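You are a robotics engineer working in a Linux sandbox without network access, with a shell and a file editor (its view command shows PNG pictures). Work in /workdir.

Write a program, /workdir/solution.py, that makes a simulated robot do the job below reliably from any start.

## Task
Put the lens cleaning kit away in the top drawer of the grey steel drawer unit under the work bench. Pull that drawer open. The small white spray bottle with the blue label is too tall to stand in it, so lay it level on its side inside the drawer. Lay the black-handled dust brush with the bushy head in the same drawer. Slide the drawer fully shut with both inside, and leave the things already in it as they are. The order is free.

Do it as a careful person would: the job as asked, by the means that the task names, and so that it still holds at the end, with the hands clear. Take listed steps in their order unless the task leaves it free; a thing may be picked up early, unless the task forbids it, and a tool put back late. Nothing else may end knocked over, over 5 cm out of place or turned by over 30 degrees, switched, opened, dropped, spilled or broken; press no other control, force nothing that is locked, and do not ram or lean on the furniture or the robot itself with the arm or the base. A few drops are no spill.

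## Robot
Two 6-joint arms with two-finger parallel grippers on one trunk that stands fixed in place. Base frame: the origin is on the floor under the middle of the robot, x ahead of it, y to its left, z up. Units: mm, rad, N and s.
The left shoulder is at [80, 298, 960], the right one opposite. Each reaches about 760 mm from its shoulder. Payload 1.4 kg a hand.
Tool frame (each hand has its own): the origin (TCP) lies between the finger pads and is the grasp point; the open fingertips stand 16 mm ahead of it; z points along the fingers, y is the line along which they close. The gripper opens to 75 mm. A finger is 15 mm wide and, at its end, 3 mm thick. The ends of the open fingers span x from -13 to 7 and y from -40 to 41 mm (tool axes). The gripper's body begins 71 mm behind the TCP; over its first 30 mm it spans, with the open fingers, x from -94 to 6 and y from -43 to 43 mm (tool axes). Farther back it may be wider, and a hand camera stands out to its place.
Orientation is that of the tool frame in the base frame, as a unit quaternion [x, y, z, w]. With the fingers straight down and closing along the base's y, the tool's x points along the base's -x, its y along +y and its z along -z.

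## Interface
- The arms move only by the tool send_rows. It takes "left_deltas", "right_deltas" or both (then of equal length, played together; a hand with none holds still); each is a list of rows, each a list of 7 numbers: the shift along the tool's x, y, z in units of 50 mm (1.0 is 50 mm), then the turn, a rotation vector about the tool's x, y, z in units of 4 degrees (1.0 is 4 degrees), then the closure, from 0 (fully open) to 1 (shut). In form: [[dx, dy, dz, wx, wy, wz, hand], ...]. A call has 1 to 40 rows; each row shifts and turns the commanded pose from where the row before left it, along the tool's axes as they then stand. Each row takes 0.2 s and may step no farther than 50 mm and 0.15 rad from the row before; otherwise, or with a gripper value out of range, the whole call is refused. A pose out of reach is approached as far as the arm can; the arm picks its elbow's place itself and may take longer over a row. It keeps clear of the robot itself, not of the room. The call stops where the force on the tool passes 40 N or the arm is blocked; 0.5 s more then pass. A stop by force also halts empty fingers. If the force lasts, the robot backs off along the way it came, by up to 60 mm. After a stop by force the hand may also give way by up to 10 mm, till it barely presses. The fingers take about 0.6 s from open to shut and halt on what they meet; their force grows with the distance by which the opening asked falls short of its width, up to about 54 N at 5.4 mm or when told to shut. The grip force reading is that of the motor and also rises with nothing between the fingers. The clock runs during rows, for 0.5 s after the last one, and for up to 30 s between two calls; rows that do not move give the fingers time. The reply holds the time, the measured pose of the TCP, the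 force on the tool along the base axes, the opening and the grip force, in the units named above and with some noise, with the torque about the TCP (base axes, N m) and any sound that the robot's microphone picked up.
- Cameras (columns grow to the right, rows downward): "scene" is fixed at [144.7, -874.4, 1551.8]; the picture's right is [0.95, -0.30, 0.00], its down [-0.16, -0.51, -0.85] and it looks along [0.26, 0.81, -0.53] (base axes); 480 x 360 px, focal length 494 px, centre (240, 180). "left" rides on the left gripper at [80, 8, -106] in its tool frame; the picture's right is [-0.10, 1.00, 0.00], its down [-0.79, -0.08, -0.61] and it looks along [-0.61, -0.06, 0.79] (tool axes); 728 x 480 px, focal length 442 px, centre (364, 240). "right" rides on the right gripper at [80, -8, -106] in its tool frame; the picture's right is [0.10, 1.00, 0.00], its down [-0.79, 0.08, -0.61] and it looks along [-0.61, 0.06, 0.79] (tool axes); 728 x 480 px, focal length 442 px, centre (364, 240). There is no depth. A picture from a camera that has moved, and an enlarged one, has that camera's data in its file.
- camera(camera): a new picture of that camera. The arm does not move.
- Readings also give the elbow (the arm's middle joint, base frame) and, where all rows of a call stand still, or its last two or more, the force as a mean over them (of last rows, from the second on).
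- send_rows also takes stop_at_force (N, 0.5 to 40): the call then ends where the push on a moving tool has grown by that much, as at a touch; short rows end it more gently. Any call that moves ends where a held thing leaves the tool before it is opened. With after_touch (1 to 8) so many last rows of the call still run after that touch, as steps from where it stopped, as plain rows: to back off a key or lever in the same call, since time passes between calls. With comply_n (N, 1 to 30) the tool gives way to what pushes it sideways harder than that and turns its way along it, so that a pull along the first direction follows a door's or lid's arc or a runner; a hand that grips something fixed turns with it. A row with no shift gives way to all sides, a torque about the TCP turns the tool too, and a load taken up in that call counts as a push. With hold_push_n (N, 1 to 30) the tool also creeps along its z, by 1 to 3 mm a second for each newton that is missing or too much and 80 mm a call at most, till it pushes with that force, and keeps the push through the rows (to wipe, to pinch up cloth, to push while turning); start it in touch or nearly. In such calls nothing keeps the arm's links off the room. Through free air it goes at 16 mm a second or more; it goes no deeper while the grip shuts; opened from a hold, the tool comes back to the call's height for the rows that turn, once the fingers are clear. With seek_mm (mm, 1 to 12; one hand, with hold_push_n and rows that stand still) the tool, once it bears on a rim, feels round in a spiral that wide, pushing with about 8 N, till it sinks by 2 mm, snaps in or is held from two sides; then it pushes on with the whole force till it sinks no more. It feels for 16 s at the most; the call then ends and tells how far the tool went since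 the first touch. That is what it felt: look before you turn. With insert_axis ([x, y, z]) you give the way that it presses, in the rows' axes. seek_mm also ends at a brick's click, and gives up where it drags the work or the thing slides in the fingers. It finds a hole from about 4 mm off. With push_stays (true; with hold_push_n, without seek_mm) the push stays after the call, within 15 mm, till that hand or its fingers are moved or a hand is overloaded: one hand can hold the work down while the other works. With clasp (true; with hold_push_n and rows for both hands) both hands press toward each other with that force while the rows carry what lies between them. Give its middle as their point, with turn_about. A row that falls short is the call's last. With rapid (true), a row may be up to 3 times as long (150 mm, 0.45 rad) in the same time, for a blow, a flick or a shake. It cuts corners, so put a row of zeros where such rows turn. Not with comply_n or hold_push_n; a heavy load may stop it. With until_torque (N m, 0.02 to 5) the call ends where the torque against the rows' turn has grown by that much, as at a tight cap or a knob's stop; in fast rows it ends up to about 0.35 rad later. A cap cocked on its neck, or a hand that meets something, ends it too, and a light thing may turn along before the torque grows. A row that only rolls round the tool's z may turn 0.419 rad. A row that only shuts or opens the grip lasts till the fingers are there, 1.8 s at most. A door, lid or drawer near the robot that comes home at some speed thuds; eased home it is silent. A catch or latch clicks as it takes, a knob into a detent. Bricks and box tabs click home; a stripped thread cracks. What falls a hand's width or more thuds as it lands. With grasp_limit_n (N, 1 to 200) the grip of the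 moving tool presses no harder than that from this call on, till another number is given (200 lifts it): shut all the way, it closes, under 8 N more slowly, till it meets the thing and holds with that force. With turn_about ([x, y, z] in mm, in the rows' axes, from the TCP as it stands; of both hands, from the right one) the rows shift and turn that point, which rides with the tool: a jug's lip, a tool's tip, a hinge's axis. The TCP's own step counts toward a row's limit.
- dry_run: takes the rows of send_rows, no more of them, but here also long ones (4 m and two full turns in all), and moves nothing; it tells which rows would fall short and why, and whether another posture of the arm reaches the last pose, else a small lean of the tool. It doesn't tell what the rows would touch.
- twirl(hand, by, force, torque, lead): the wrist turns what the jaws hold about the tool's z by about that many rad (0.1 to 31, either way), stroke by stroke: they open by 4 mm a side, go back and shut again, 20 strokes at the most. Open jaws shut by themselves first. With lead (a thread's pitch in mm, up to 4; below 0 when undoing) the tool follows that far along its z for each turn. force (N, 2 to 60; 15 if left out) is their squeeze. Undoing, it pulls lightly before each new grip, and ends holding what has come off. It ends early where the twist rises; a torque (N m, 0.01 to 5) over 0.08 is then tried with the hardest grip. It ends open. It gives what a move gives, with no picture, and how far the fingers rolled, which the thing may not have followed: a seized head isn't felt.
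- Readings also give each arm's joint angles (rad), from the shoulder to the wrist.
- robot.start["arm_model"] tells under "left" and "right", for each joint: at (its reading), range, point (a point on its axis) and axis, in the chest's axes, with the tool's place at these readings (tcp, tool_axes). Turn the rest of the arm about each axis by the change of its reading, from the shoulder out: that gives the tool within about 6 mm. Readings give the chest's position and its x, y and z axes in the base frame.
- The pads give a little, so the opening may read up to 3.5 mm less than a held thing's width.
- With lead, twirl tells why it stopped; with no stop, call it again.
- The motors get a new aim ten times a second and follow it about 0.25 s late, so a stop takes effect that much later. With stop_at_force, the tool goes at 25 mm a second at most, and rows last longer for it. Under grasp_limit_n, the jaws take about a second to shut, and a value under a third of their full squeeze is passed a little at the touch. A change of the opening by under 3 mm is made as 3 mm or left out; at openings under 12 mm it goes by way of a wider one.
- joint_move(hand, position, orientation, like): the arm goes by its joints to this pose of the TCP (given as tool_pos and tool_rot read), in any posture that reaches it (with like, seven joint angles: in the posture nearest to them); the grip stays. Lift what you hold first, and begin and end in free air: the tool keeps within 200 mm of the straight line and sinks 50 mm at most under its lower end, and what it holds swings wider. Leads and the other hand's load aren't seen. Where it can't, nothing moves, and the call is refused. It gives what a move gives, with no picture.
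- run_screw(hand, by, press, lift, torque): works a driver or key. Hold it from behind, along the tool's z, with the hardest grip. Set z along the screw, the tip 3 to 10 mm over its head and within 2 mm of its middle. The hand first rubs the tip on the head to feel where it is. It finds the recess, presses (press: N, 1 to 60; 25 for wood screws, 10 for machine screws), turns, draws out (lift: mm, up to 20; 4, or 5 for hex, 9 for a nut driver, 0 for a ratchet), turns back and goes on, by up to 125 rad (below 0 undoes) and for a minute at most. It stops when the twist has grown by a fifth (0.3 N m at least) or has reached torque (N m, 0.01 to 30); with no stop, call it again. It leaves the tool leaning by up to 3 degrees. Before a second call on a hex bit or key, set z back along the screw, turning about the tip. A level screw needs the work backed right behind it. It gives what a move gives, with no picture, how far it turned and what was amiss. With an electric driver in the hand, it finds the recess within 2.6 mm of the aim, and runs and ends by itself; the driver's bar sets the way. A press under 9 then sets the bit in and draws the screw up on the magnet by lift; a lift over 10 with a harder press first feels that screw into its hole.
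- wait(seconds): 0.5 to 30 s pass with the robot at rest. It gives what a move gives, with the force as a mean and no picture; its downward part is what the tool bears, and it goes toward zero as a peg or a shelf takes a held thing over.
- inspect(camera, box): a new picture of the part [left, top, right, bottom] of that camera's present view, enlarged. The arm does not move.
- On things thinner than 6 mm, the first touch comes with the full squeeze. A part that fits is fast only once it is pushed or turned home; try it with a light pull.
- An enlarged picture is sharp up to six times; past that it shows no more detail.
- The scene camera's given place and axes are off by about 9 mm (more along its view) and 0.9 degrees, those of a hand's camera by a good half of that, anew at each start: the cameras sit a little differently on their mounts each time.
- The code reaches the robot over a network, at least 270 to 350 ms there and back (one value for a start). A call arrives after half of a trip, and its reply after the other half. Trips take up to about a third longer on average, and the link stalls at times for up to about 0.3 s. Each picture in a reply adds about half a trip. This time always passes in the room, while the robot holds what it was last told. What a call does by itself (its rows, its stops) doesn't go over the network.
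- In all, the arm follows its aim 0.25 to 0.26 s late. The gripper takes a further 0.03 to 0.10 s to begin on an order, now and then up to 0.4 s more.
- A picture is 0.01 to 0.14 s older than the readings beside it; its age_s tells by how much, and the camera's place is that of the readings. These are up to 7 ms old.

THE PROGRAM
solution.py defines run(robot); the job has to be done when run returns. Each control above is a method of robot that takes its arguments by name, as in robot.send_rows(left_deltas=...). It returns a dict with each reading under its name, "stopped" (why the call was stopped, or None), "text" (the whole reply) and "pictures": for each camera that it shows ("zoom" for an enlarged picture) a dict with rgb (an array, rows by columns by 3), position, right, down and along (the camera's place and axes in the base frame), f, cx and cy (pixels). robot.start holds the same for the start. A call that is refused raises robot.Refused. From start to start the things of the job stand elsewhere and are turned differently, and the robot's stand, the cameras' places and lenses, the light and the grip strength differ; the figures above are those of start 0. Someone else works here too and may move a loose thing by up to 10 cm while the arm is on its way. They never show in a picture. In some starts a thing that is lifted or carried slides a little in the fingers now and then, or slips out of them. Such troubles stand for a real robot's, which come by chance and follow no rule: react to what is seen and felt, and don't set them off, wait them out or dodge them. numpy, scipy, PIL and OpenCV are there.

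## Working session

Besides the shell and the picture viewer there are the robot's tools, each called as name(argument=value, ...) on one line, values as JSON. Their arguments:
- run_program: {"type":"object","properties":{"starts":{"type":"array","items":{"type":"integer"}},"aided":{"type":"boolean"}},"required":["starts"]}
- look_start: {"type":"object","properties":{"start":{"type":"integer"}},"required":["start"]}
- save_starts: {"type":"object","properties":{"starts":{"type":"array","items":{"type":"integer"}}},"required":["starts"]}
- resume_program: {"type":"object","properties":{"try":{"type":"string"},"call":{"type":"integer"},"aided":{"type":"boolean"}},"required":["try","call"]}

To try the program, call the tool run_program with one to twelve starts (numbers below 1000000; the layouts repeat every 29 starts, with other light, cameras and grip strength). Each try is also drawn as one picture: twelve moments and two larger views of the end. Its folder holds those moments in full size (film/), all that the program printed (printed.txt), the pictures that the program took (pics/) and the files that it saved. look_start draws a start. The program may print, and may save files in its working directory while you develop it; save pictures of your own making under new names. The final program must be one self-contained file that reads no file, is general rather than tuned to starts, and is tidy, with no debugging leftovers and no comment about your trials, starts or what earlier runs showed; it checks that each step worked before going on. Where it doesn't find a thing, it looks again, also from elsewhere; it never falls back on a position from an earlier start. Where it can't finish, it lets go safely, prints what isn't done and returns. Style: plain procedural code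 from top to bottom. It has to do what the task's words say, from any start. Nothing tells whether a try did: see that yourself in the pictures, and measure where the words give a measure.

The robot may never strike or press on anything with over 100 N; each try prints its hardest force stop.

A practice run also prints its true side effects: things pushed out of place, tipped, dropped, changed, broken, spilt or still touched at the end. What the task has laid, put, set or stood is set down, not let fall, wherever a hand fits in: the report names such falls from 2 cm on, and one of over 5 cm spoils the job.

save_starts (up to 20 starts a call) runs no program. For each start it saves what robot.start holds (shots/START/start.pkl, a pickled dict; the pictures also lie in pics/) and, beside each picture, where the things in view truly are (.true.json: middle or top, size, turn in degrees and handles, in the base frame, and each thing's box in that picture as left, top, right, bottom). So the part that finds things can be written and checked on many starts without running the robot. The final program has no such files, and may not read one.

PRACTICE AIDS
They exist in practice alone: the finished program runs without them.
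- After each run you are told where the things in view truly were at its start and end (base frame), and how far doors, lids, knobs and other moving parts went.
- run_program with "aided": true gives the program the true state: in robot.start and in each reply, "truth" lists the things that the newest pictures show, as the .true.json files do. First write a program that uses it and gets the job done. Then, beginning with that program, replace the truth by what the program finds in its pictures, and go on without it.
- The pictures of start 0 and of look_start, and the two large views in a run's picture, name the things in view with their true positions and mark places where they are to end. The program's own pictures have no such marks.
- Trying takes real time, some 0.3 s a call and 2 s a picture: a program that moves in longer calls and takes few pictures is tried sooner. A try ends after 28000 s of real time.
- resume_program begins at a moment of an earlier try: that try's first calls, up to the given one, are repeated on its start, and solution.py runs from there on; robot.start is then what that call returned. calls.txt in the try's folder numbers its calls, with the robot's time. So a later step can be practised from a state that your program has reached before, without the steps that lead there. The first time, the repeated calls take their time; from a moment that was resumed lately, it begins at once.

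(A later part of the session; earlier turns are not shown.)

```bash
cd /workdir && wc -l src/*.py && cat build.sh && cat src/a_geometry.py src/b_edges.py
```

```text
  255 src/a_geometry.py
  147 src/b_edges.py
  194 src/c_bench.py
  129 src/c_things.py
  198 src/d_motion.py
  168 src/e_looking.py
  193 src/f_steps.py
  192 src/g_run.py
   42 src/y_aid.py
   75 src/z_dev.py
 1593 total
#!/bin/bash
cd /workdir
if [ "$1" = final ]; then cat src/[a-x]_*.py | grep -vE '^\s+log(_view|_fit)?\(' > solution.py; else cat src/[a-z]_*.py > solution.py; fi
python3 -c "import solution"; wc -l solution.py
"""Put the lens cleaning kit away in the top drawer of the unit under the bench.

Lengths are in mm, angles in rad, poses are 4 x 4 matrices. Everything is planned in the
bench frame: its origin is on the floor under the shut top drawer's handle, x points into
the bench, y to the left and z up. The dict `w` holds what is known of the world.
"""
import cv2
import numpy as np
from numpy.linalg import inv, norm
from scipy.ndimage import gaussian_filter1d, map_coordinates, maximum_filter1d, median_filter
from scipy.optimize import least_squares
from scipy.spatial.transform import Rotation

DEG = np.pi / 180
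HANDS = ("left", "right")
OTHER = {"left": "right", "right": "left"}

# The furniture.
BENCH_TOP, BENCH_UNDER, BENCH_EDGE, BENCH_END = 740, 700, -25, -360
FRONT, HALF_WIDTH = 32, 232.6
GAP_HEIGHTS = (638.3, 531.5, 424.4, 290.4)
LABEL_HEIGHTS = (594.7, 487.2, 379.3, 244.8)
LABEL_SPAN = (129, 190.7)
HANDLE_HEIGHT = 595
DRAWER_FLOOR, DRAWER_RIM, DRAWER_SIDE, DRAWER_INSIDE = 543, 637, 212, 54

# The robot: the joints' ranges, and spheres (x, y, z, radius) that cover its links.
JOINT_LOW = np.array([-2.58, -1.53, 0.45, -1.53, -1.53, -2.05])
JOINT_HIGH = np.array([2.58, 2.05, 3.0, 1.53, 1.53, 2.05])
FLANGE = np.array([[0, 0, 1, 166.3], [0, 1, 0, 0], [-1, 0, 0, -44], [0, 0, 0, 1]])
UPPER_ARM = [(0, 0, 132, 36), (0, 0, 198, 36), (0, 0, 264, 46)]
FOREARM = [(x, 0, 57, 44) for x in (60, 106, 152, 198, 245)]
WRIST = [(74, 0, 0, 33), (74, 0, 50, 36)]
PALM = ([(x, y, -82, 21) for x in (-14, -46, -78) for y in (-28, 28)]
        + [(-44, 0, -110, 32), (-44, 0, -138, 32), (-85, 0, -105, 16)]
        + [(15, 0, -122, 10), (52, 0, -122, 10), (92, 0, -122, 22)])
FINGER = [(-4, 10, -34, 10), (-30, 9, -34, 9), (-8, 14, -58, 15), (-38, 14, -58, 15),
          (-64, 12, -60, 11), (-86, 10, -65, 10)]
FINGERTIP = [(5, 1.5, 14, 2), (-11, 1.5, 14, 2), (3, 3, -10, 4), (-20, 3, -10, 4)]

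# An arm's error is that of its six joints' zeros, of its shoulder's place, and of its camera's turn and place.
ARM_SPREAD = np.r_[np.array([0.6, 0.6, 0.6, 3, 1.5, 2.5]) * DEG, 15, 10, 8, [0.25 * DEG] * 3, 1.5, 2, 3]
AS_READ = {"base": np.eye(4), "error": {hand: np.zeros(15) for hand in HANDS}}

# The things: x runs along each toward its head, from the point where it is gripped.
BOTTLE, BRUSH = "spray bottle", "dust brush"
BOTTLE_FOOT = 64
SPHERES = {BOTTLE: [(-52, 0, 0, 21), (-26, 0, 0, 21), (0, 0, 0, 21), (22, 0, 0, 20), (50, 0, 0, 14), (71, 0, 0, 10)],
           BRUSH: [(x, 0, 0, 8) for x in (-82, -60, -38, -16, 6)] + [(28, 0, 0, 12), (66, 0, 0, 18)]}
LYING_HEIGHT = {BOTTLE: 20, BRUSH: 10}
GRIP_WIDTH = {BOTTLE: (31, 44), BRUSH: (6, 23)}
OPEN_GAP = {BOTTLE: 75, BRUSH: 54}
DIAMETER = {BOTTLE: 40, BRUSH: 13}
SQUEEZE = 30

# How far the drawer is pulled out, and the lengths of the straight ways to and from things.
WIDE_OPEN, BACK_OFF, ABOVE_THING, LIFT, ABOVE_BERTH = 320, 45, 75, 35, 110


class Trouble(Exception):
    """A step could not be done."""


# ---------------------------------------------------------------- geometry

def frame(x=0, y=0, z=0, yaw=0, pitch=0, roll=0):
    """Poses from a shift and turns about z, y and x. The arguments broadcast."""
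    x, y, z, yaw, pitch, roll = np.broadcast_arrays(x, y, z, yaw, pitch, roll)
    a, b, c, d, e, f = np.cos(yaw), np.sin(yaw), np.cos(pitch), np.sin(pitch), np.cos(roll), np.sin(roll)
    o = np.zeros(x.shape)
    cells = [a * c, a * d * f - b * e, a * d * e + b * f, x, b * c, b * d * f + a * e, b * d * e - a * f, y,
             -d, c * f, c * e, z, o, o, o, o + 1]
    return np.stack(cells, -1).reshape(x.shape + (4, 4))


def nudge(vector):
    """The pose for a rotation vector followed by a shift."""
    pose = np.eye(4)
    pose[:3, :3] = cv2.Rodrigues(np.array(vector[:3], float))[0]
    pose[:3, 3] = vector[3:]
    return pose


def as_vector(pose):
    return np.r_[cv2.Rodrigues(pose[:3, :3])[0].ravel(), pose[:3, 3]]


def apply(pose, points):
    return np.asarray(points) @ np.swapaxes(pose[..., :3, :3], -1, -2) + pose[..., None, :3, 3]


def grid(*ranges):
    """Every combination of the values, as one flat array for each range."""
    return [axis.ravel() for axis in np.meshgrid(*ranges, indexing="ij")]


def aimed(x, y, z, heading, tilt, roll=0):
    """Tool poses: at tilt 0 the fingers point down, at 90 degrees level along the heading."""
    return frame(x, y, z, heading, np.pi / 2 - tilt, roll) @ frame(pitch=np.pi / 2)


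def line(start, end, step=25, turn=0.08):
    """Poses on the straight way from start to end, without the start."""
    change = as_vector(inv(start) @ end)
    count = int(max(norm(change[3:]) / step, norm(change[:3]) / turn)) + 1
    return np.array([start @ nudge(change * k / count) for k in range(1, count + 1)])


# ---------------------------------------------------------------- the arms

def shoulder(w, hand):
    return w["base"] @ frame(*w["error"][hand][6:9]) @ frame(60, 300 if hand == "left" else -300, 960)


def links(w, hand, q):
    """The true poses of upper arm, forearm, wrist and tool when the joints read q."""
    q = q + w["error"][hand][:6]
    upper = shoulder(w, hand) @ frame(yaw=q[..., 0]) @ frame(20, pitch=q[..., 1])
    fore = upper @ frame(0, 0, 264, pitch=q[..., 2] - np.pi / 2)
    wrist = fore @ frame(245, 0, 60, pitch=q[..., 3])
    return upper, fore, wrist, wrist @ frame(74, yaw=q[..., 4], roll=q[..., 5]) @ FLANGE


def joints_for(w, hand, pose):
    """The elbow-up joint readings for tool poses. Out of reach, they leave the joints' range."""
    local = inv(shoulder(w, hand)) @ pose @ inv(FLANGE)
    swing = np.arctan2(local[..., 1, 3], local[..., 0, 3])
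    local = frame(yaw=-swing) @ local
    yaw = np.arcsin(np.clip(local[..., 1, 0], -1, 1))
    pitch = np.arctan2(-local[..., 2, 0], local[..., 0, 0])
    roll = np.arctan2(-local[..., 1, 2], local[..., 1, 1])
    out = local[..., 0, 3] - 74 * np.cos(pitch) - 20
    up = local[..., 2, 3] + 74 * np.sin(pitch)
    upper, fore = 264, np.hypot(245, 60)
    bend = np.arccos(np.clip((out ** 2 + up ** 2 - upper ** 2 - fore ** 2) / (2 * upper * fore), -1, 1))
    lean = np.pi / 2 - np.arctan2(up, out) - np.arctan2(fore * np.sin(bend), upper + fore * np.cos(bend))
    elbow = bend + np.arctan2(60, 245)
    return np.stack([swing, lean, elbow, pitch - lean - elbow + np.pi / 2, yaw, roll], -1) - w["error"][hand][:6]


def tool_as_read(w, hand):
    return nudge(np.r_[Rotation.from_quat(w["now"][hand + "_tool_rot"]).as_rotvec(), w["now"][hand + "_tool_pos"]])


def joints_now(w, hand):
    return joints_for(AS_READ, hand, tool_as_read(w, hand))


def tool_pose(w, hand):
    return links(w, hand, joints_now(w, hand))[3]


def arm_spheres(w, hand, q, gap, load=()):
    """Centres and radii of the spheres over an arm, its fingers at that gap and its load."""
    fingers = [(x, side * (gap / 2 + y), z, r) for x, y, z, r in FINGER + FINGERTIP for side in (-1, 1)]
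    parts = [np.array(part, float) for part in (UPPER_ARM, FOREARM, WRIST, PALM + fingers + list(load))]
    centres = [apply(pose, part[:, :3]) for pose, part in zip(links(w, hand, q), parts)]
    return np.concatenate(centres, -2), np.concatenate(parts)[:, 3]


# ---------------------------------------------------------------- keeping clear

def block(x, y, z, pose=np.eye(4), radius=0):
    """An obstacle: a box given by three spans in an upright frame, grown by a radius."""
    spans = np.array([x, y, z], float)
    centre = apply(pose, spans.mean(1)[None])[0]
    return np.r_[centre, np.ptp(spans, axis=1) / 2, pose[0, 0], pose[1, 0], radius]


def furniture():
    """The bench and what stands on and under it. Its back part is kept out of."""
    return [block((BENCH_EDGE, 750), (BENCH_END, 1700), (BENCH_UNDER, BENCH_TOP)),
            block((12, 750), (-340, 1700), (650, BENCH_UNDER)),
            block((5, 60), (-340, -280), (0, BENCH_UNDER)),
            block((FRONT, 500), (-HALF_WIDTH, HALF_WIDTH), (0, 650)),
            block((-6, FRONT), (-76, 76), (235, 495)),
            block((250, 750), (BENCH_END, 140), (BENCH_TOP, 776)),
            block((390, 750), (BENCH_END, 140), (BENCH_TOP, 815)),
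            block((225, 420), (565, 800), (BENCH_TOP, 850)),
            block((480, 750), (BENCH_END, 1700), (BENCH_TOP, 1300)),
            block((0, 335), (-14, 14), (775, 1215), frame(563, 335, yaw=208 * DEG)),
            block((295, 325), (0, 48), (785, 900), frame(563, 335, yaw=208 * DEG)),
            block((-2000, 750), (-1200, -900), (0, 2000))]


def drawer_blocks(opening):
    """The walls and the floor of the drawer, as far as it stands out."""
    if opening < 20:
        return []
    length, height = (FRONT - opening, FRONT), (DRAWER_FLOOR - 12, DRAWER_RIM)
    return [block((FRONT - opening, DRAWER_INSIDE - opening), (-HALF_WIDTH, HALF_WIDTH), height),
            block(length, (DRAWER_SIDE, HALF_WIDTH), height),
            block(length, (-HALF_WIDTH, -DRAWER_SIDE), height),
            block(length, (-HALF_WIDTH, HALF_WIDTH), (DRAWER_FLOOR - 12, DRAWER_FLOOR))]


def solids(w):
    """What may hide something from a camera."""
    return furniture()[:2] + drawer_blocks(w["opening"])


def handle_block(opening):
    return block((-6 - opening, FRONT - opening), (-76, 76), (HANDLE_HEIGHT - 6, HANDLE_HEIGHT + 6))


def trunk_blocks(base):
    return [block((-100, 158), (-428, 428), (796, 860), base, 5),
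            block((0, 0), (0, 0), (0, 760), base, 88),
            block((-120, -60), (-40, 40), (860, 1600), base)]


def distance(points, blocks):
    """How far each point is from the nearest of the blocks; below zero inside one."""
    x, y, z = np.ascontiguousarray(np.moveaxis(points, -1, 0), np.float32)
    nearest = np.full(x.shape, 999, np.float32)
    for cx, cy, cz, hx, hy, hz, cos, sin, radius in np.array(blocks).tolist():
        dx, dy = x - cx, y - cy
        a, b, c = abs(dx * cos + dy * sin) - hx, abs(dy * cos - dx * sin) - hy, abs(z - cz) - hz
        outside = np.sqrt(np.maximum(a, 0) ** 2 + np.maximum(b, 0) ** 2 + np.maximum(c, 0) ** 2)
        np.minimum(nearest, outside + np.minimum(np.maximum(np.maximum(a, b), c), 0) - radius, out=nearest)
    return nearest


def hidden(eye, points, blocks):
    """Which points lie behind one of the blocks, seen from the eye."""
    behind = False
    for cx, cy, cz, hx, hy, hz, cos, sin, radius in blocks:
        turn = np.array([[cos, -sin, 0], [sin, cos, 0], [0, 0, 1]])
        start, way = (eye - (cx, cy, cz)) @ turn, (points - eye) @ turn + 1e-9
        half = np.sign(way) * (np.array([hx, hy, hz]) + radius - 2)
        enters, leaves = ((-half - start) / way).max(-1), ((half - start) / way).min(-1)
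        behind = behind | (np.maximum(enters, 0) < np.minimum(leaves, 1))
    return behind


def leeway(w, hand, q, blocks, gap=75, load=(), tips=0):
    """How much room, in mm, postures have to the blocks, the robot itself and the joints' ends.

    The fingertips and the load are credited with `tips` mm more than they have.
    """
    room = 200 * np.minimum(q - JOINT_LOW, JOINT_HIGH - q).min(-1)
    usable = room > -40
    centres, radii = arm_spheres(w, hand, q[usable], gap, load)
    credit = tips * (np.arange(len(radii)) >= len(radii) - len(load) - 2 * len(FINGERTIP))
    trunk = trunk_blocks(w["base"] @ frame(*w["error"][hand][6:9]))
    to_blocks = (distance(centres, blocks + trunk) - radii + credit).min(-1)
    first = len(UPPER_ARM + FOREARM)
    pivot, elbow = shoulder(w, hand)[:3, 3], centres[:, len(UPPER_ARM) - 1]
    axis = (elbow - pivot)[:, None]
    offset = centres[:, first:] - pivot
    along = np.clip((offset * axis).sum(-1) / (axis * axis).sum(-1), -0.25, 1)
    to_itself = (norm(offset - along[..., None] * axis, axis=-1) - radii[first:] - 45).min(-1)
    ahead = offset[:, 0, :2] * (frame(yaw=q[usable][:, 0])[:, :2, 0] @ w["base"][:2, :2].T)
    room[usable] = np.min([room[usable], to_blocks, to_itself, ahead.sum(-1) - 80], 0)
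    return room


# ---------------------------------------------------------------- pictures and edges

DARK_LINE, BRIGHT_SIDE, GREY_SIDE, WOOD_SIDE = range(4)
FINGER_INNER = [(-9.5, 37.5, 10.1), (-27.8, 37.5, -16.1), (-37.5, 37.5, -31.5)]
FINGER_OUTER = [(7.4, 40.1, 10), (7.4, 42.7, -7), (7.4, 48.7, -25.3), (7.4, 56.2, -42.3)]


def read_picture(name, picture):
    """A view: the picture, its camera as read, and its log brightness and warmth."""
    camera = np.eye(4)
    axes = np.stack([picture["right"], picture["down"], picture["along"]], 1)
    camera[:3, :3], camera[:3, 3] = Rotation.from_matrix(axes).as_matrix(), picture["position"]
    colour = np.log(cv2.GaussianBlur(picture["rgb"].astype(np.float32), (0, 0), 0.8) + 8)
    light, warmth = colour.mean(2), cv2.GaussianBlur(colour[..., 0] - colour[..., 2], (0, 0), 0.7)
    return {"name": name, "read": camera, "f": picture["f"], "centre": np.array([picture["cx"], picture["cy"]]) - 0.5,
            "colour": colour, "light": light, "warmth": warmth, "tones": np.dstack([light, warmth]),
            "free": np.ones(light.shape, np.uint8)}


def project(view, camera, points):
    local = (points - camera[..., None, :3, 3]) @ camera[..., :3, :3]
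    return view["centre"] + view["f"] * local[..., :2] / np.maximum(local[..., 2:], 1e-3)


def sample(image, pixels):
    """The image's values at the nearest pixels, and zero outside it."""
    x, y = np.moveaxis(np.rint(np.clip(pixels, -1, 9999)).astype(int), -1, 0)
    inside = (x >= 0) & (y >= 0) & (x < image.shape[1]) & (y < image.shape[0])
    values = image[y * inside, x * inside]
    values[~inside] = 0
    return values


def edge(start, end, count, inward, kind):
    """Rows of point, direction, inward direction and kind along a straight edge."""
    direction = np.subtract(end, start) / norm(np.subtract(end, start))
    return [np.r_[point, direction, inward, kind] for point in np.linspace(start, end, count)]


def label_edges(x, z):
    right, left = LABEL_SPAN
    rows = edge((x, right, z - 6), (x, right, z + 6), 3, (0, 1, 0), BRIGHT_SIDE)
    rows += edge((x, left, z - 6), (x, left, z + 6), 3, (0, -1, 0), BRIGHT_SIDE)
    for side in (-1, 1):
        rows += edge((x, right + 7, z + 12 * side), (x, left - 7, z + 12 * side), 4, (0, 0, -side), BRIGHT_SIDE)
    return rows


def furniture_edges():
    """The bench's edge, and the outline, gaps and labels of the shut drawers."""
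    rows = edge((BENCH_EDGE, -340, BENCH_UNDER), (BENCH_EDGE, 500, BENCH_UNDER), 36, (0, 0, 1), WOOD_SIDE)
    for side in (-1, 1):
        rows += edge((FRONT, side * HALF_WIDTH, 100), (FRONT, side * HALF_WIDTH, 620), 14, (0, -side, 0), GREY_SIDE)
        for z in GAP_HEIGHTS:
            rows += edge((FRONT, side * 105, z), (FRONT, side * 225, z), 7, (0, 0, 1), DARK_LINE)
    for z in LABEL_HEIGHTS:
        rows += label_edges(FRONT, z)
    return np.array(rows)


def finger_edges():
    """The outline of the open fingers, in the tool's frame."""
    rows = []
    for side in (-1, 1):
        for outline, inward in ((FINGER_INNER, side), (FINGER_OUTER, -side)):
            points = np.multiply(outline, (1, side, 1))
            for start, end in zip(points, points[1:]):
                rows += edge(start, end, 7, (0, inward, 0), GREY_SIDE)[:-1]
    return np.array(rows)


def in_sight(view, camera, points, blocks):
    """Which points are in the picture, and hidden by neither the robot nor the blocks."""
    return (sample(view["free"], project(view, camera, points)) > 0) & ~hidden(camera[..., None, :3, 3], points, blocks)


def edge_profiles(view, camera, edges, reach):
    """For each edge point: its pixel, its normal, and how like that edge the picture is along the normal."""
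    points = edges[:, :3]
    pixels = project(view, camera, points)
    along = project(view, camera, points + edges[:, 3:6]) - pixels
    along /= norm(along, axis=1, keepdims=True) + 1e-9
    normal = along[:, ::-1] * (-1, 1)
    normal *= np.sign(((project(view, camera, points + edges[:, 6:9]) - pixels) * normal).sum(1, keepdims=True))
    steps = np.arange(-reach - 3, reach + 3.1, 0.5)
    patch = (pixels[:, None, None] + steps[:, None, None] * normal[:, None, None]
             + np.arange(-2, 3)[:, None] * along[:, None, None])
    light, warmth = (map_coordinates(view[key], [patch[..., 1], patch[..., 0]], order=1, mode="nearest").mean(2)
                     for key in ("light", "warmth"))
    brighter, warmer = light[:, 8:-4] - light[:, 4:-8], warmth[:, 8:-4] - warmth[:, 4:-8]
    darker = np.minimum(light[:, :-12], light[:, 12:]) - light[:, 6:-6]
    likeness = np.stack([4 * darker, 2 * brighter, 1.5 * abs(brighter) - 4 * warmer, brighter + 2 * warmer])
    return pixels, normal, likeness[edges[:, 9].astype(int), np.arange(len(edges))]


def edge_peaks(pixels, normal, likeness):
    """Where on its normal each edge is likest, and whether it shows there at all."""
    rows, best = np.arange(len(likeness)), np.clip(likeness.argmax(1), 1, likeness.shape[1] - 2)
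    before, peak, after = (likeness[rows, best + k] for k in (-1, 0, 1))
    between = np.clip((before - after) / (2 * np.minimum(before - 2 * peak + after, -1e-6)), -1, 1)
    offset = (best + between - likeness.shape[1] // 2) / 2
    return pixels + offset[:, None] * normal, peak > 0.2


def search_edges(view, camera_at, edges, profiles, spread, rng, start=0):
    """The correction, within about that spread of zero, that lays the edges best on their profiles."""
    pixels, normal, likeness = profiles
    centre = start + np.zeros(len(spread))
    slopes = np.array([((project(view, camera_at(centre + step), edges[:, :3]) - pixels) * normal).sum(1)
                       for step in np.diag(spread) / 20]) * 20
    likeness = np.pad(np.clip(likeness, 0, 0.8), ((0, 0), (1, 1))).astype(np.float32)
    reach = (likeness.shape[1] - 1) / 4
    origin = centre / spread
    tries = origin + rng.normal(size=(6000, len(spread))) * min(1.0, reach / 1.5 / norm(slopes, axis=0).mean())
    for blur in np.geomspace(reach / 5, max(reach / 30, 0.6), 6):
        width = int(blur * 2) * 2 + 1
        smooth = cv2.GaussianBlur(cv2.dilate(likeness, np.ones((1, width), np.uint8)), (0, 0), blur, sigmaY=0.01)
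        index = np.clip(np.rint(2 * ((tries - origin) @ slopes + reach)), 0, likeness.shape[1] - 1).astype(int)
        score = smooth[np.arange(len(edges)), index].sum(1) - 0.3 * (tries ** 2).sum(1)
        best = tries[np.argsort(-score)[:80]]
        scatter = rng.multivariate_normal(0 * origin, np.cov(best.T), 3000)
        tries = np.concatenate([best, best[rng.integers(80, size=3000)] + 0.5 * scatter])
    return best[0] * spread


def robust(misses):
    return np.sign(misses) * np.sqrt(np.log1p(misses ** 2))


def fit_mount(views, mount, rng):
    """The true place of a hand camera on its gripper, from the open fingers in its views."""
    edges, spread = finger_edges(), np.array([0.006] * 3 + [3.5] * 3)
    change = np.zeros(6)
    for reach in (45, 12, 3):
        each = [edge_profiles(view, mount @ nudge(change), edges, reach) for view in views]
        profiles = each[0][0], each[0][1], np.mean([np.minimum(one[2], 1.5) for one in each], 0)
        if reach > 3:
            change = search_edges(views[0], lambda c: mount @ nudge(c), edges, profiles, spread, rng, change)
    seen, shows = edge_peaks(*profiles)

    def misses(c):
        return ((project(views[0], mount @ nudge(c), edges[:, :3]) - seen) * profiles[1]).sum(1)[shows]

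    change = least_squares(lambda c: np.r_[robust(misses(c)), c / spread], change, x_scale=spread).x
    return mount @ nudge(change) if (abs(misses(change)) < 2).sum() > 0.6 * len(edges) else mount
```

```bash
cd /workdir && cat src/c_bench.py src/c_things.py
```

```text
# ---------------------------------------------------------------- finding the furniture

SCENE_SPREAD = np.array([0.6 * DEG] * 3 + [5, 5, 9])
VIEW_SPREAD = np.array([0.2 * DEG] * 3 + [1.5] * 3)
FINGER_CORNERS = [(8, 0, 16), (-11, 0, 14), (8, 3, 16), (-11, 3, 14), (-38, 0, -31), (-94, 0, -68), (8, 0, -71),
                  (8, 19, -42), (8, 30, -71), (-94, 22, -71)]
BALL = frame(0, 0, 0, *grid(np.arange(0, 360, 30) * DEG, np.arange(-75, 76, 30) * DEG))[:, :3, 0]


def camera_of(w, view, more=np.zeros(6)):
    """The true pose of a view's camera, as far as it is known, with its carrier nudged by `more`."""
    name = view["name"]
    carrier = links(w, name, view["joints"])[3] if name in HANDS else w["base"] @ view["read"]
    return carrier @ nudge(more) @ w["mount"][name] @ nudge(w["error"][name][-6:])


def mask_out(view, camera, points, border=0):
    """Mark the outline of a solid with these points as hiding what is behind it."""
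    points = points[(points - camera[:3, 3]) @ camera[:3, 2] > 15]
    if len(points) > 2:
        outline = cv2.convexHull(project(view, camera, points).astype(np.int32))
        cv2.fillConvexPoly(view["free"], outline, 0)
        cv2.polylines(view["free"], [outline], True, 0, 2 * border + 1)


def box_points(*spans):
    return np.stack(grid(*(np.linspace(*span, 9) for span in spans)), 1)


def mask_gripper(view, mount, gap):
    finger = np.array(FINGER_CORNERS) + (0, gap / 2, 0)
    for part in (finger, finger * (1, -1, 1), box_points((-94, 10), (-60, 60), (-100, -66))):
        mask_out(view, mount, part, 6)


def make_view(w, name, picture):
    """A view of the picture, in which the robot's own parts are masked."""
    view = read_picture(name, picture)
    if name in HANDS:
        view["joints"] = joints_for(AS_READ, name, view["read"] @ inv(w["drawn_mount"][name]))
        mask_gripper(view, w["mount"][name], w["now"][name + "_grip_width"])
    camera = camera_of(w, view)
    for hand in set(HANDS) - {name}:
        for centre, radius in zip(*arm_spheres(w, hand, joints_now(w, hand), w["now"][hand + "_grip_width"])):
            mask_out(view, camera, centre + BALL * (radius + 14))
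    mask_out(view, camera, apply(w["base"], box_points((-100, 165), (-435, 435), (790, 885))))
    mask_out(view, camera, apply(w["base"], box_points((-80, 80), (-80, 80), (0, 800))))
    return view


def bench_edge_guesses(w, views):
    """Headings and distances of the likeliest lines with bench wood behind them and none before."""
    headings, distances = np.arange(0, 360, 2) * DEG, np.arange(0, 800, 10)
    heading, away = grid(headings, distances)
    lines = w["base"] @ frame(yaw=heading) @ frame(away)
    y, offset = grid(np.arange(-900, 901, 60), (15, 40, 90))
    score = np.zeros(len(lines))
    for view in views:
        camera, rgb = camera_of(w, view), np.exp(cv2.GaussianBlur(view["colour"], (0, 0), 2))
        yellow = (rgb[..., 0] + rgb[..., 1]) / 2 - rgb[..., 2]
        low, high = np.percentile(yellow, (10, 92))
        wood = np.clip((yellow - low) / (high - low), 0.3, 1) * view["free"]
        on, off = (sample(wood, project(view, camera, apply(lines, np.c_[sign * offset, y, 0 * y + z])))
                   for sign, z in ((1, BENCH_TOP), (-1, BENCH_TOP - 20)))
        score += ((on - off) * (on * off > 0)).sum(1) * (1 if view["name"] == "scene" else 0.6)
    guesses = []
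    for _ in range(3):
        best = score.argmax()
        guesses.append(lines[best])
        score[(np.cos(heading - heading[best]) > np.cos(25 * DEG)) & (abs(away - away[best]) < 150)] = -np.inf
    return guesses


def unit_guesses(w, views, edge_line):
    """The likeliest places along that line for the unit's grey front, as poses of the bench frame."""
    along = np.arange(-1000, 1001, 20)
    places = edge_line @ frame(-BENCH_EDGE, along)
    y, z = grid(np.r_[-200:201:50, 270, 310, 350, -380], np.arange(150, 601, 50))
    points, sign = np.c_[0 * y + FRONT, y, z], np.where(abs(y) < HALF_WIDTH, 1, -1)
    score = np.zeros(len(places))
    for view in views:
        cameras = inv(places) @ camera_of(w, view)
        warmth = cv2.GaussianBlur(view["warmth"], (0, 0), 3)
        grey = np.clip((np.percentile(warmth, 12) + 0.13 - warmth) / 0.08, -1, 1) * (view["free"] > 0)
        score += (sample(grey, project(view, cameras, points)) * sign * in_sight(view, cameras, points, furniture()[:1])).sum(1)
    guesses = []
    for _ in range(3):
        best = score.argmax()
        guesses.append(places[best])
        score[abs(along - along[best]) < 130] = -np.inf
    return guesses


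def match_edges(w, view, edges, spread):
    """One search for the edges in a view: how many points of the drawers show, the camera, and the matches."""
    change = np.zeros(6)
    for reach in (90, 30, 9, 3) if spread[0] > DEG else (30, 9, 3):
        camera = camera_of(w, view, change)
        visible = edges[in_sight(view, camera, edges[:, :3], solids(w))]
        if len(visible) < 12:
            return 0, None, None
        profiles = edge_profiles(view, camera, visible, reach)
        if reach > 3:
            change = search_edges(view, lambda c: camera_of(w, view, c), visible, profiles, spread, w["rng"], change)
    seen, shows = edge_peaks(*profiles)
    shows &= norm(seen - profiles[0], axis=1) < 1.8
    found = shows[visible[:, 9] != WOOD_SIDE]
    return found.sum() * (found.sum() > 0.5 * len(found)), camera, (visible[shows, :3], seen[shows], profiles[1][shows])


def lock_on(w, view, edges, turn, shift, tries):
    """Measure a view's camera pose by the edges, if it is within about that turn and shift of the expected one.

    Tells how many points of the drawers show. The view gets the pose, and weights for deviations from it.
    """
    spread = np.repeat((turn, shift), 3)
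    count, camera, matches = max((match_edges(w, view, edges, spread) for _ in range(tries)), key=lambda one: one[0])
    if count < 28:
        return 0
    points, seen, normal = matches

    def misses(change):
        miss = ((project(view, camera @ nudge(change), points) - seen) * normal).sum(1)
        return np.r_[1.5 * robust(miss), change / spread / 3]

    fit = least_squares(misses, np.zeros(6), x_scale=spread)
    view["camera"] = camera @ nudge(fit.x)
    view["weights"] = np.linalg.cholesky(inv(inv(fit.jac.T @ fit.jac) + np.diag(VIEW_SPREAD ** 2))).T
    return count


def misfit(w, view):
    return view["weights"] @ as_vector(inv(view["camera"]) @ camera_of(w, view))


def adjust(w):
    """Fit the robot's stand and the errors of arms and cameras to the measured views. Tells how unlikely the fit is.

    In their starting postures, the tools are within some millimetres of where they read.
    """
    base = w["base"]
    spread = np.r_[10, 10, DEG, SCENE_SPREAD, ARM_SPREAD, ARM_SPREAD]

    def misses(values):
        stand, scene, left, right = np.split(values * spread, (3, 9, 24))
        w["base"] = frame(stand[0], stand[1], yaw=stand[2]) @ base
        w["error"] = {"scene": scene, "left": left, "right": right}
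        parts = [values[:3] / 10, values[3:]]
        for hand, q in w["home"].items():
            off = (inv(w["base"]) @ links(w, hand, q)[3] - links(AS_READ, hand, q)[3])[:3, 3]
            parts.append((off + (0, 0, 3)) / (4, 7, 3))
        for view in w["views"]:
            miss = misfit(w, view)
            parts.append(miss / (1 + (miss @ miss / 40) ** 2) ** 0.125)
        return np.concatenate(parts)

    values = np.concatenate([(0, 0, 0)] + [w["error"][name] for name in ("scene",) + HANDS]) / spread
    return np.sum(misses(least_squares(misses, values, max_nfev=12, ftol=1e-3).x) ** 2)


def find_furniture(w, views):
    """Set the bench frame from these views. Tells whether the drawer unit was seen for certain."""
    edges, best = furniture_edges(), (25, None)
    for edge_line in bench_edge_guesses(w, views):
        for place in unit_guesses(w, views, edge_line):
            trial = dict(w, base=inv(place) @ w["base"], views=[])
            counts = []
            for view in map(dict, views):
                count = lock_on(trial, view, edges, 2.5 * DEG, 35, 2)
                if count:
                    trial["views"].append(view)
                    counts.append(count)
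            if sum(counts) > best[0]:
                best = max(best, (sum(counts) - adjust(trial), trial), key=lambda one: one[0])
        if best[0] > 70:
            break
    w.update(best[1] or {})
    return best[1] is not None


def new_world(robot):
    w = {"robot": robot, "now": robot.start, "base": np.eye(4), "rng": np.random.default_rng(0),
         "error": dict(AS_READ["error"], scene=np.zeros(6)), "mount": {"scene": np.eye(4)}, "drawn_mount": {},
         "lens": {}, "home": {}, "gap": {}, "parked": {}, "views": [], "opening": 0, "things": {}, "held": {}}
    for hand in HANDS:
        view = read_picture(hand, robot.start["pictures"][hand])
        w["home"][hand], w["gap"][hand] = joints_now(w, hand), 75
        w["drawn_mount"][hand] = inv(tool_as_read(w, hand)) @ view["read"]
        w["mount"][hand] = fit_mount([view], w["drawn_mount"][hand], w["rng"])
        mask_gripper(view, w["mount"][hand], 75)
        w["lens"][hand] = dict(view, free=cv2.erode(view["free"], np.ones((31, 31), np.uint8), borderValue=0))
    return w


# ---------------------------------------------------------------- finding the things

# A paint shows by either of two weightings of how much lighter and how much warmer it is than something else.
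WHITE, LABEL, BLACK, GOLD, BROWN = range(5)
PAINTS = np.array([[(3, -6), (3, -6)], [(3, -6), (0, -3)], [(-2.5, -4), (-2.5, -4)], [(0, 4), (0, 4)],
                   [(-2.5, 0), (-2, 4)]], np.float32)
# Rows of x, radius and paint along each thing; the first and the last row are its ends.
OUTLINES = {BOTTLE: [(-64, 18, WHITE), (-60, 19.8, WHITE), (-55, 20, WHITE)]
            + [(x, 20, LABEL) for x in (-46, -34, -22, -10, 2, 14)]
            + [(25, 20, WHITE), (34, 16.5, WHITE), (46, 13, WHITE), (54, 13, WHITE), (68, 8.5, WHITE),
               (75, 8.5, WHITE), (79, 7, WHITE)],
            BRUSH: [(-86, 2, BLACK), (-78, 3.5, BLACK), (-64, 4.6, BLACK), (-50, 5.3, BLACK), (-36, 5.7, BLACK),
                    (-22, 6, BLACK), (-8, 6.3, BLACK), (4, 6.3, BLACK), (13, 6.5, GOLD), (21, 7.8, GOLD),
                    (29, 9.3, GOLD), (37, 10.4, GOLD), (50, 13, BROWN), (62, 17, BROWN), (78, 14, BROWN)]}
MARKS = {BOTTLE: (30, WHITE), BRUSH: (29, GOLD)}
SLOPES = {BOTTLE: 0, BRUSH: 0.075}


def unit(vectors):
    return vectors / (np.sqrt((vectors ** 2).sum(-1, keepdims=True)) + 1e-9)


def stands(pose):
    return pose[2, 0] > 0.7


def surfaces(w, step):
    """Points on the near part of the bench and on the floor of the open drawer."""
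    bench = grid(np.arange(BENCH_EDGE + 5, 320, step), np.arange(BENCH_END + 5, 380, step), [BENCH_TOP])
    floor = grid(np.arange(DRAWER_INSIDE + 10 - w["opening"], 40, step), np.arange(-200, 201, step), [DRAWER_FLOOR])
    return np.r_[np.stack(bench, 1), np.stack(floor, 1)]


def surface_tones(w, view):
    """How light and how warm the drawer's floor and the bench are in a view."""
    camera, spots = camera_of(w, view), surfaces(w, 10)
    spots = spots[in_sight(view, camera, spots, solids(w)) & (spots[:, 0] < 220)]
    tones = sample(view["tones"], project(view, camera, spots))
    parts = tones[spots[:, 2] < BENCH_TOP], tones[spots[:, 2] == BENCH_TOP]
    return np.array([np.median(part if len(part) > 20 else view["tones"][view["free"] > 0], axis=0) for part in parts])


def shows(paint, difference):
    return np.tanh((PAINTS[paint] * difference[..., None, :]).sum(-1).max(-1))


def outline_match(view, camera, name, poses, width):
    """For each pose, how well each point of the thing's outline shows (NaN where out of sight), and the points' paints.

    A point shows where the picture differs that many mm inside and outside of it, and has its paint farther inside.
    """
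    outline = np.array(OUTLINES[name], np.float32)
    x, radius, paint = np.concatenate([outline, outline[1:-1]]).T
    paint, side = paint.astype(int), np.r_[0, np.ones(len(outline) - 2), 0, -np.ones(len(outline) - 2)][:, None]
    local = (inv(camera) @ poses).astype(np.float32)
    centres = apply(local, np.c_[x, 0 * x, SLOPES[name] * x])
    sight, axis = unit(centres), local[:, None, :3, 0] * np.where(side, 1, np.sign(x)[:, None])
    facing = (axis * sight).sum(-1, keepdims=True)
    across = side * unit(np.cross(axis, sight))
    rim = centres + radius[:, None] * np.where(side, across, -np.sign(facing) * unit(sight - facing * axis))
    outward = np.where(side, across, unit(axis - facing * sight))
    pixels = [project(view, np.eye(4), rim + outward * step[:, None]).astype(np.float32)
              for step in (-0.5 * radius, -np.minimum(width, 0.8 * radius), width + 3.0 * (paint == BROWN))]
    core, inside, outside = (cv2.remap(view["tones"], one, None, cv2.INTER_LINEAR) for one in pixels)
    surface = view["surfaces"][(poses[:, 2, 3] > BENCH_TOP).astype(int), None]
    border = np.maximum(shows(paint, inside - outside), 0.85 * np.tanh(abs(inside - outside) @ (3, 4)))
    match = (0.25 + 0.75 * border) * np.clip(0.25 + 0.85 * shows(paint, core - surface), 0, 1)
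    seen = (sample(view["free"], pixels[1]) > 0) & (sample(view["free"], pixels[2]) > 0) & (abs(facing[..., 0]) < 0.94)
    return np.where(seen, match, np.nan), paint


def evidence(view, camera, name, poses, width):
    parts = np.array_split(poses, len(poses) // 5000 + 1)
    return np.concatenate([np.nansum(outline_match(view, camera, name, part, width)[0] - 0.35, axis=1) for part in parts])


def fit_thing(w, view, name, pose, spread):
    """Fit the thing's outline near a pose, within about that spread of its x, y, z, yaw and pitch.

    Gives the pose, how well the outline shows (0 to 1), and the share of it that is in sight.
    """
    camera = camera_of(w, view)
    finest = 2.2 * norm(pose[:3, 3] - camera[:3, 3]) / view["f"]
    tries = w["rng"].normal(size=(1500, 5))
    for width in np.geomspace(max(5, finest), finest, 9):
        poses = pose @ frame(*(tries * spread).T)
        best = tries[np.argsort(0.1 * (tries ** 2).sum(1) - evidence(view, camera, name, poses, width))[:25]]
        scatter = w["rng"].multivariate_normal(np.zeros(5), np.cov(best.T) + 1e-4 * np.eye(5), 300)
        tries = np.concatenate([best, best[w["rng"].integers(25, size=300)] + 0.9 * scatter])
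    pose = pose @ frame(*(best[:8].mean(0) * spread))
    (match,), paint = outline_match(view, camera, name, pose[None], 1.5 * finest)
    seen = ~np.isnan(match)
    by_paint = [match[seen & (paint == one)].sum() / max((seen & (paint == one)).sum(), 2) for one in set(paint)]
    return pose, (min(by_paint) + np.mean(by_paint)) / 2, seen.mean()


def resting_spread(pose, shift):
    return np.array((2, shift, shift, 0, 0) if stands(pose) else (shift, shift, 2, shift / 60, 0.01))


def find_thing(w, view, name):
    """The pose in which the thing shows in a view, on the bench or in the drawer, or None."""
    camera, (mark, paint) = camera_of(w, view), MARKS[name]
    small = cv2.resize(view["tones"], None, fx=0.25, fy=0.25, interpolation=cv2.INTER_AREA)
    around = cv2.resize(median_filter(small, (31, 31, 1)), view["light"].shape[::-1])
    marked = (shows(paint, (view["tones"] - around) / 3) + 2) * view["free"]
    postures = [(frame(z=LYING_HEIGHT[name], yaw=np.arange(0, 360, 6) * DEG) @ frame(-mark), LYING_HEIGHT[name], 700)]
    if name == BOTTLE:
        postures.append((frame(z=BOTTLE_FOOT, pitch=-np.pi / 2)[None], BOTTLE_FOOT + mark, 99999))
    spots, poses = surfaces(w, 4), []
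    for turned, height, count in postures:
        marks = spots + (0, 0, height)
        value = sample(marked, project(view, camera, marks)) * ~hidden(camera[:3, 3], marks, solids(w))
        value *= unit(camera[:3, 3] - spots)[:, 2] > (0.1 if height > 50 else 0.35)
        likely = np.argsort(-value)[:count]
        poses.append((frame(*spots[likely[value[likely] > 0]].T)[:, None] @ turned).reshape(-1, 4, 4))
    poses, fits = np.concatenate(poses), []
    if len(poses) == 0:
        return None
    score = evidence(view, camera, name, poses, 4)
    for _ in range(5):
        guess = poses[score.argmax()]
        fits.append(fit_thing(w, view, name, guess, resting_spread(guess, 4)))
        score[(norm(poses[:, :3, 3] - guess[:3, 3], axis=1) < 25) & (poses[:, :3, 0] @ guess[:3, 0] > 0.9)] = -np.inf
    pose, clear, share = max(fits, key=lambda fit: (fit[1] - 0.3) * fit[2])
    log_fit(w, name, pose, clear, share)
    return pose if clear > 0.62 and share > 0.6 else None
```

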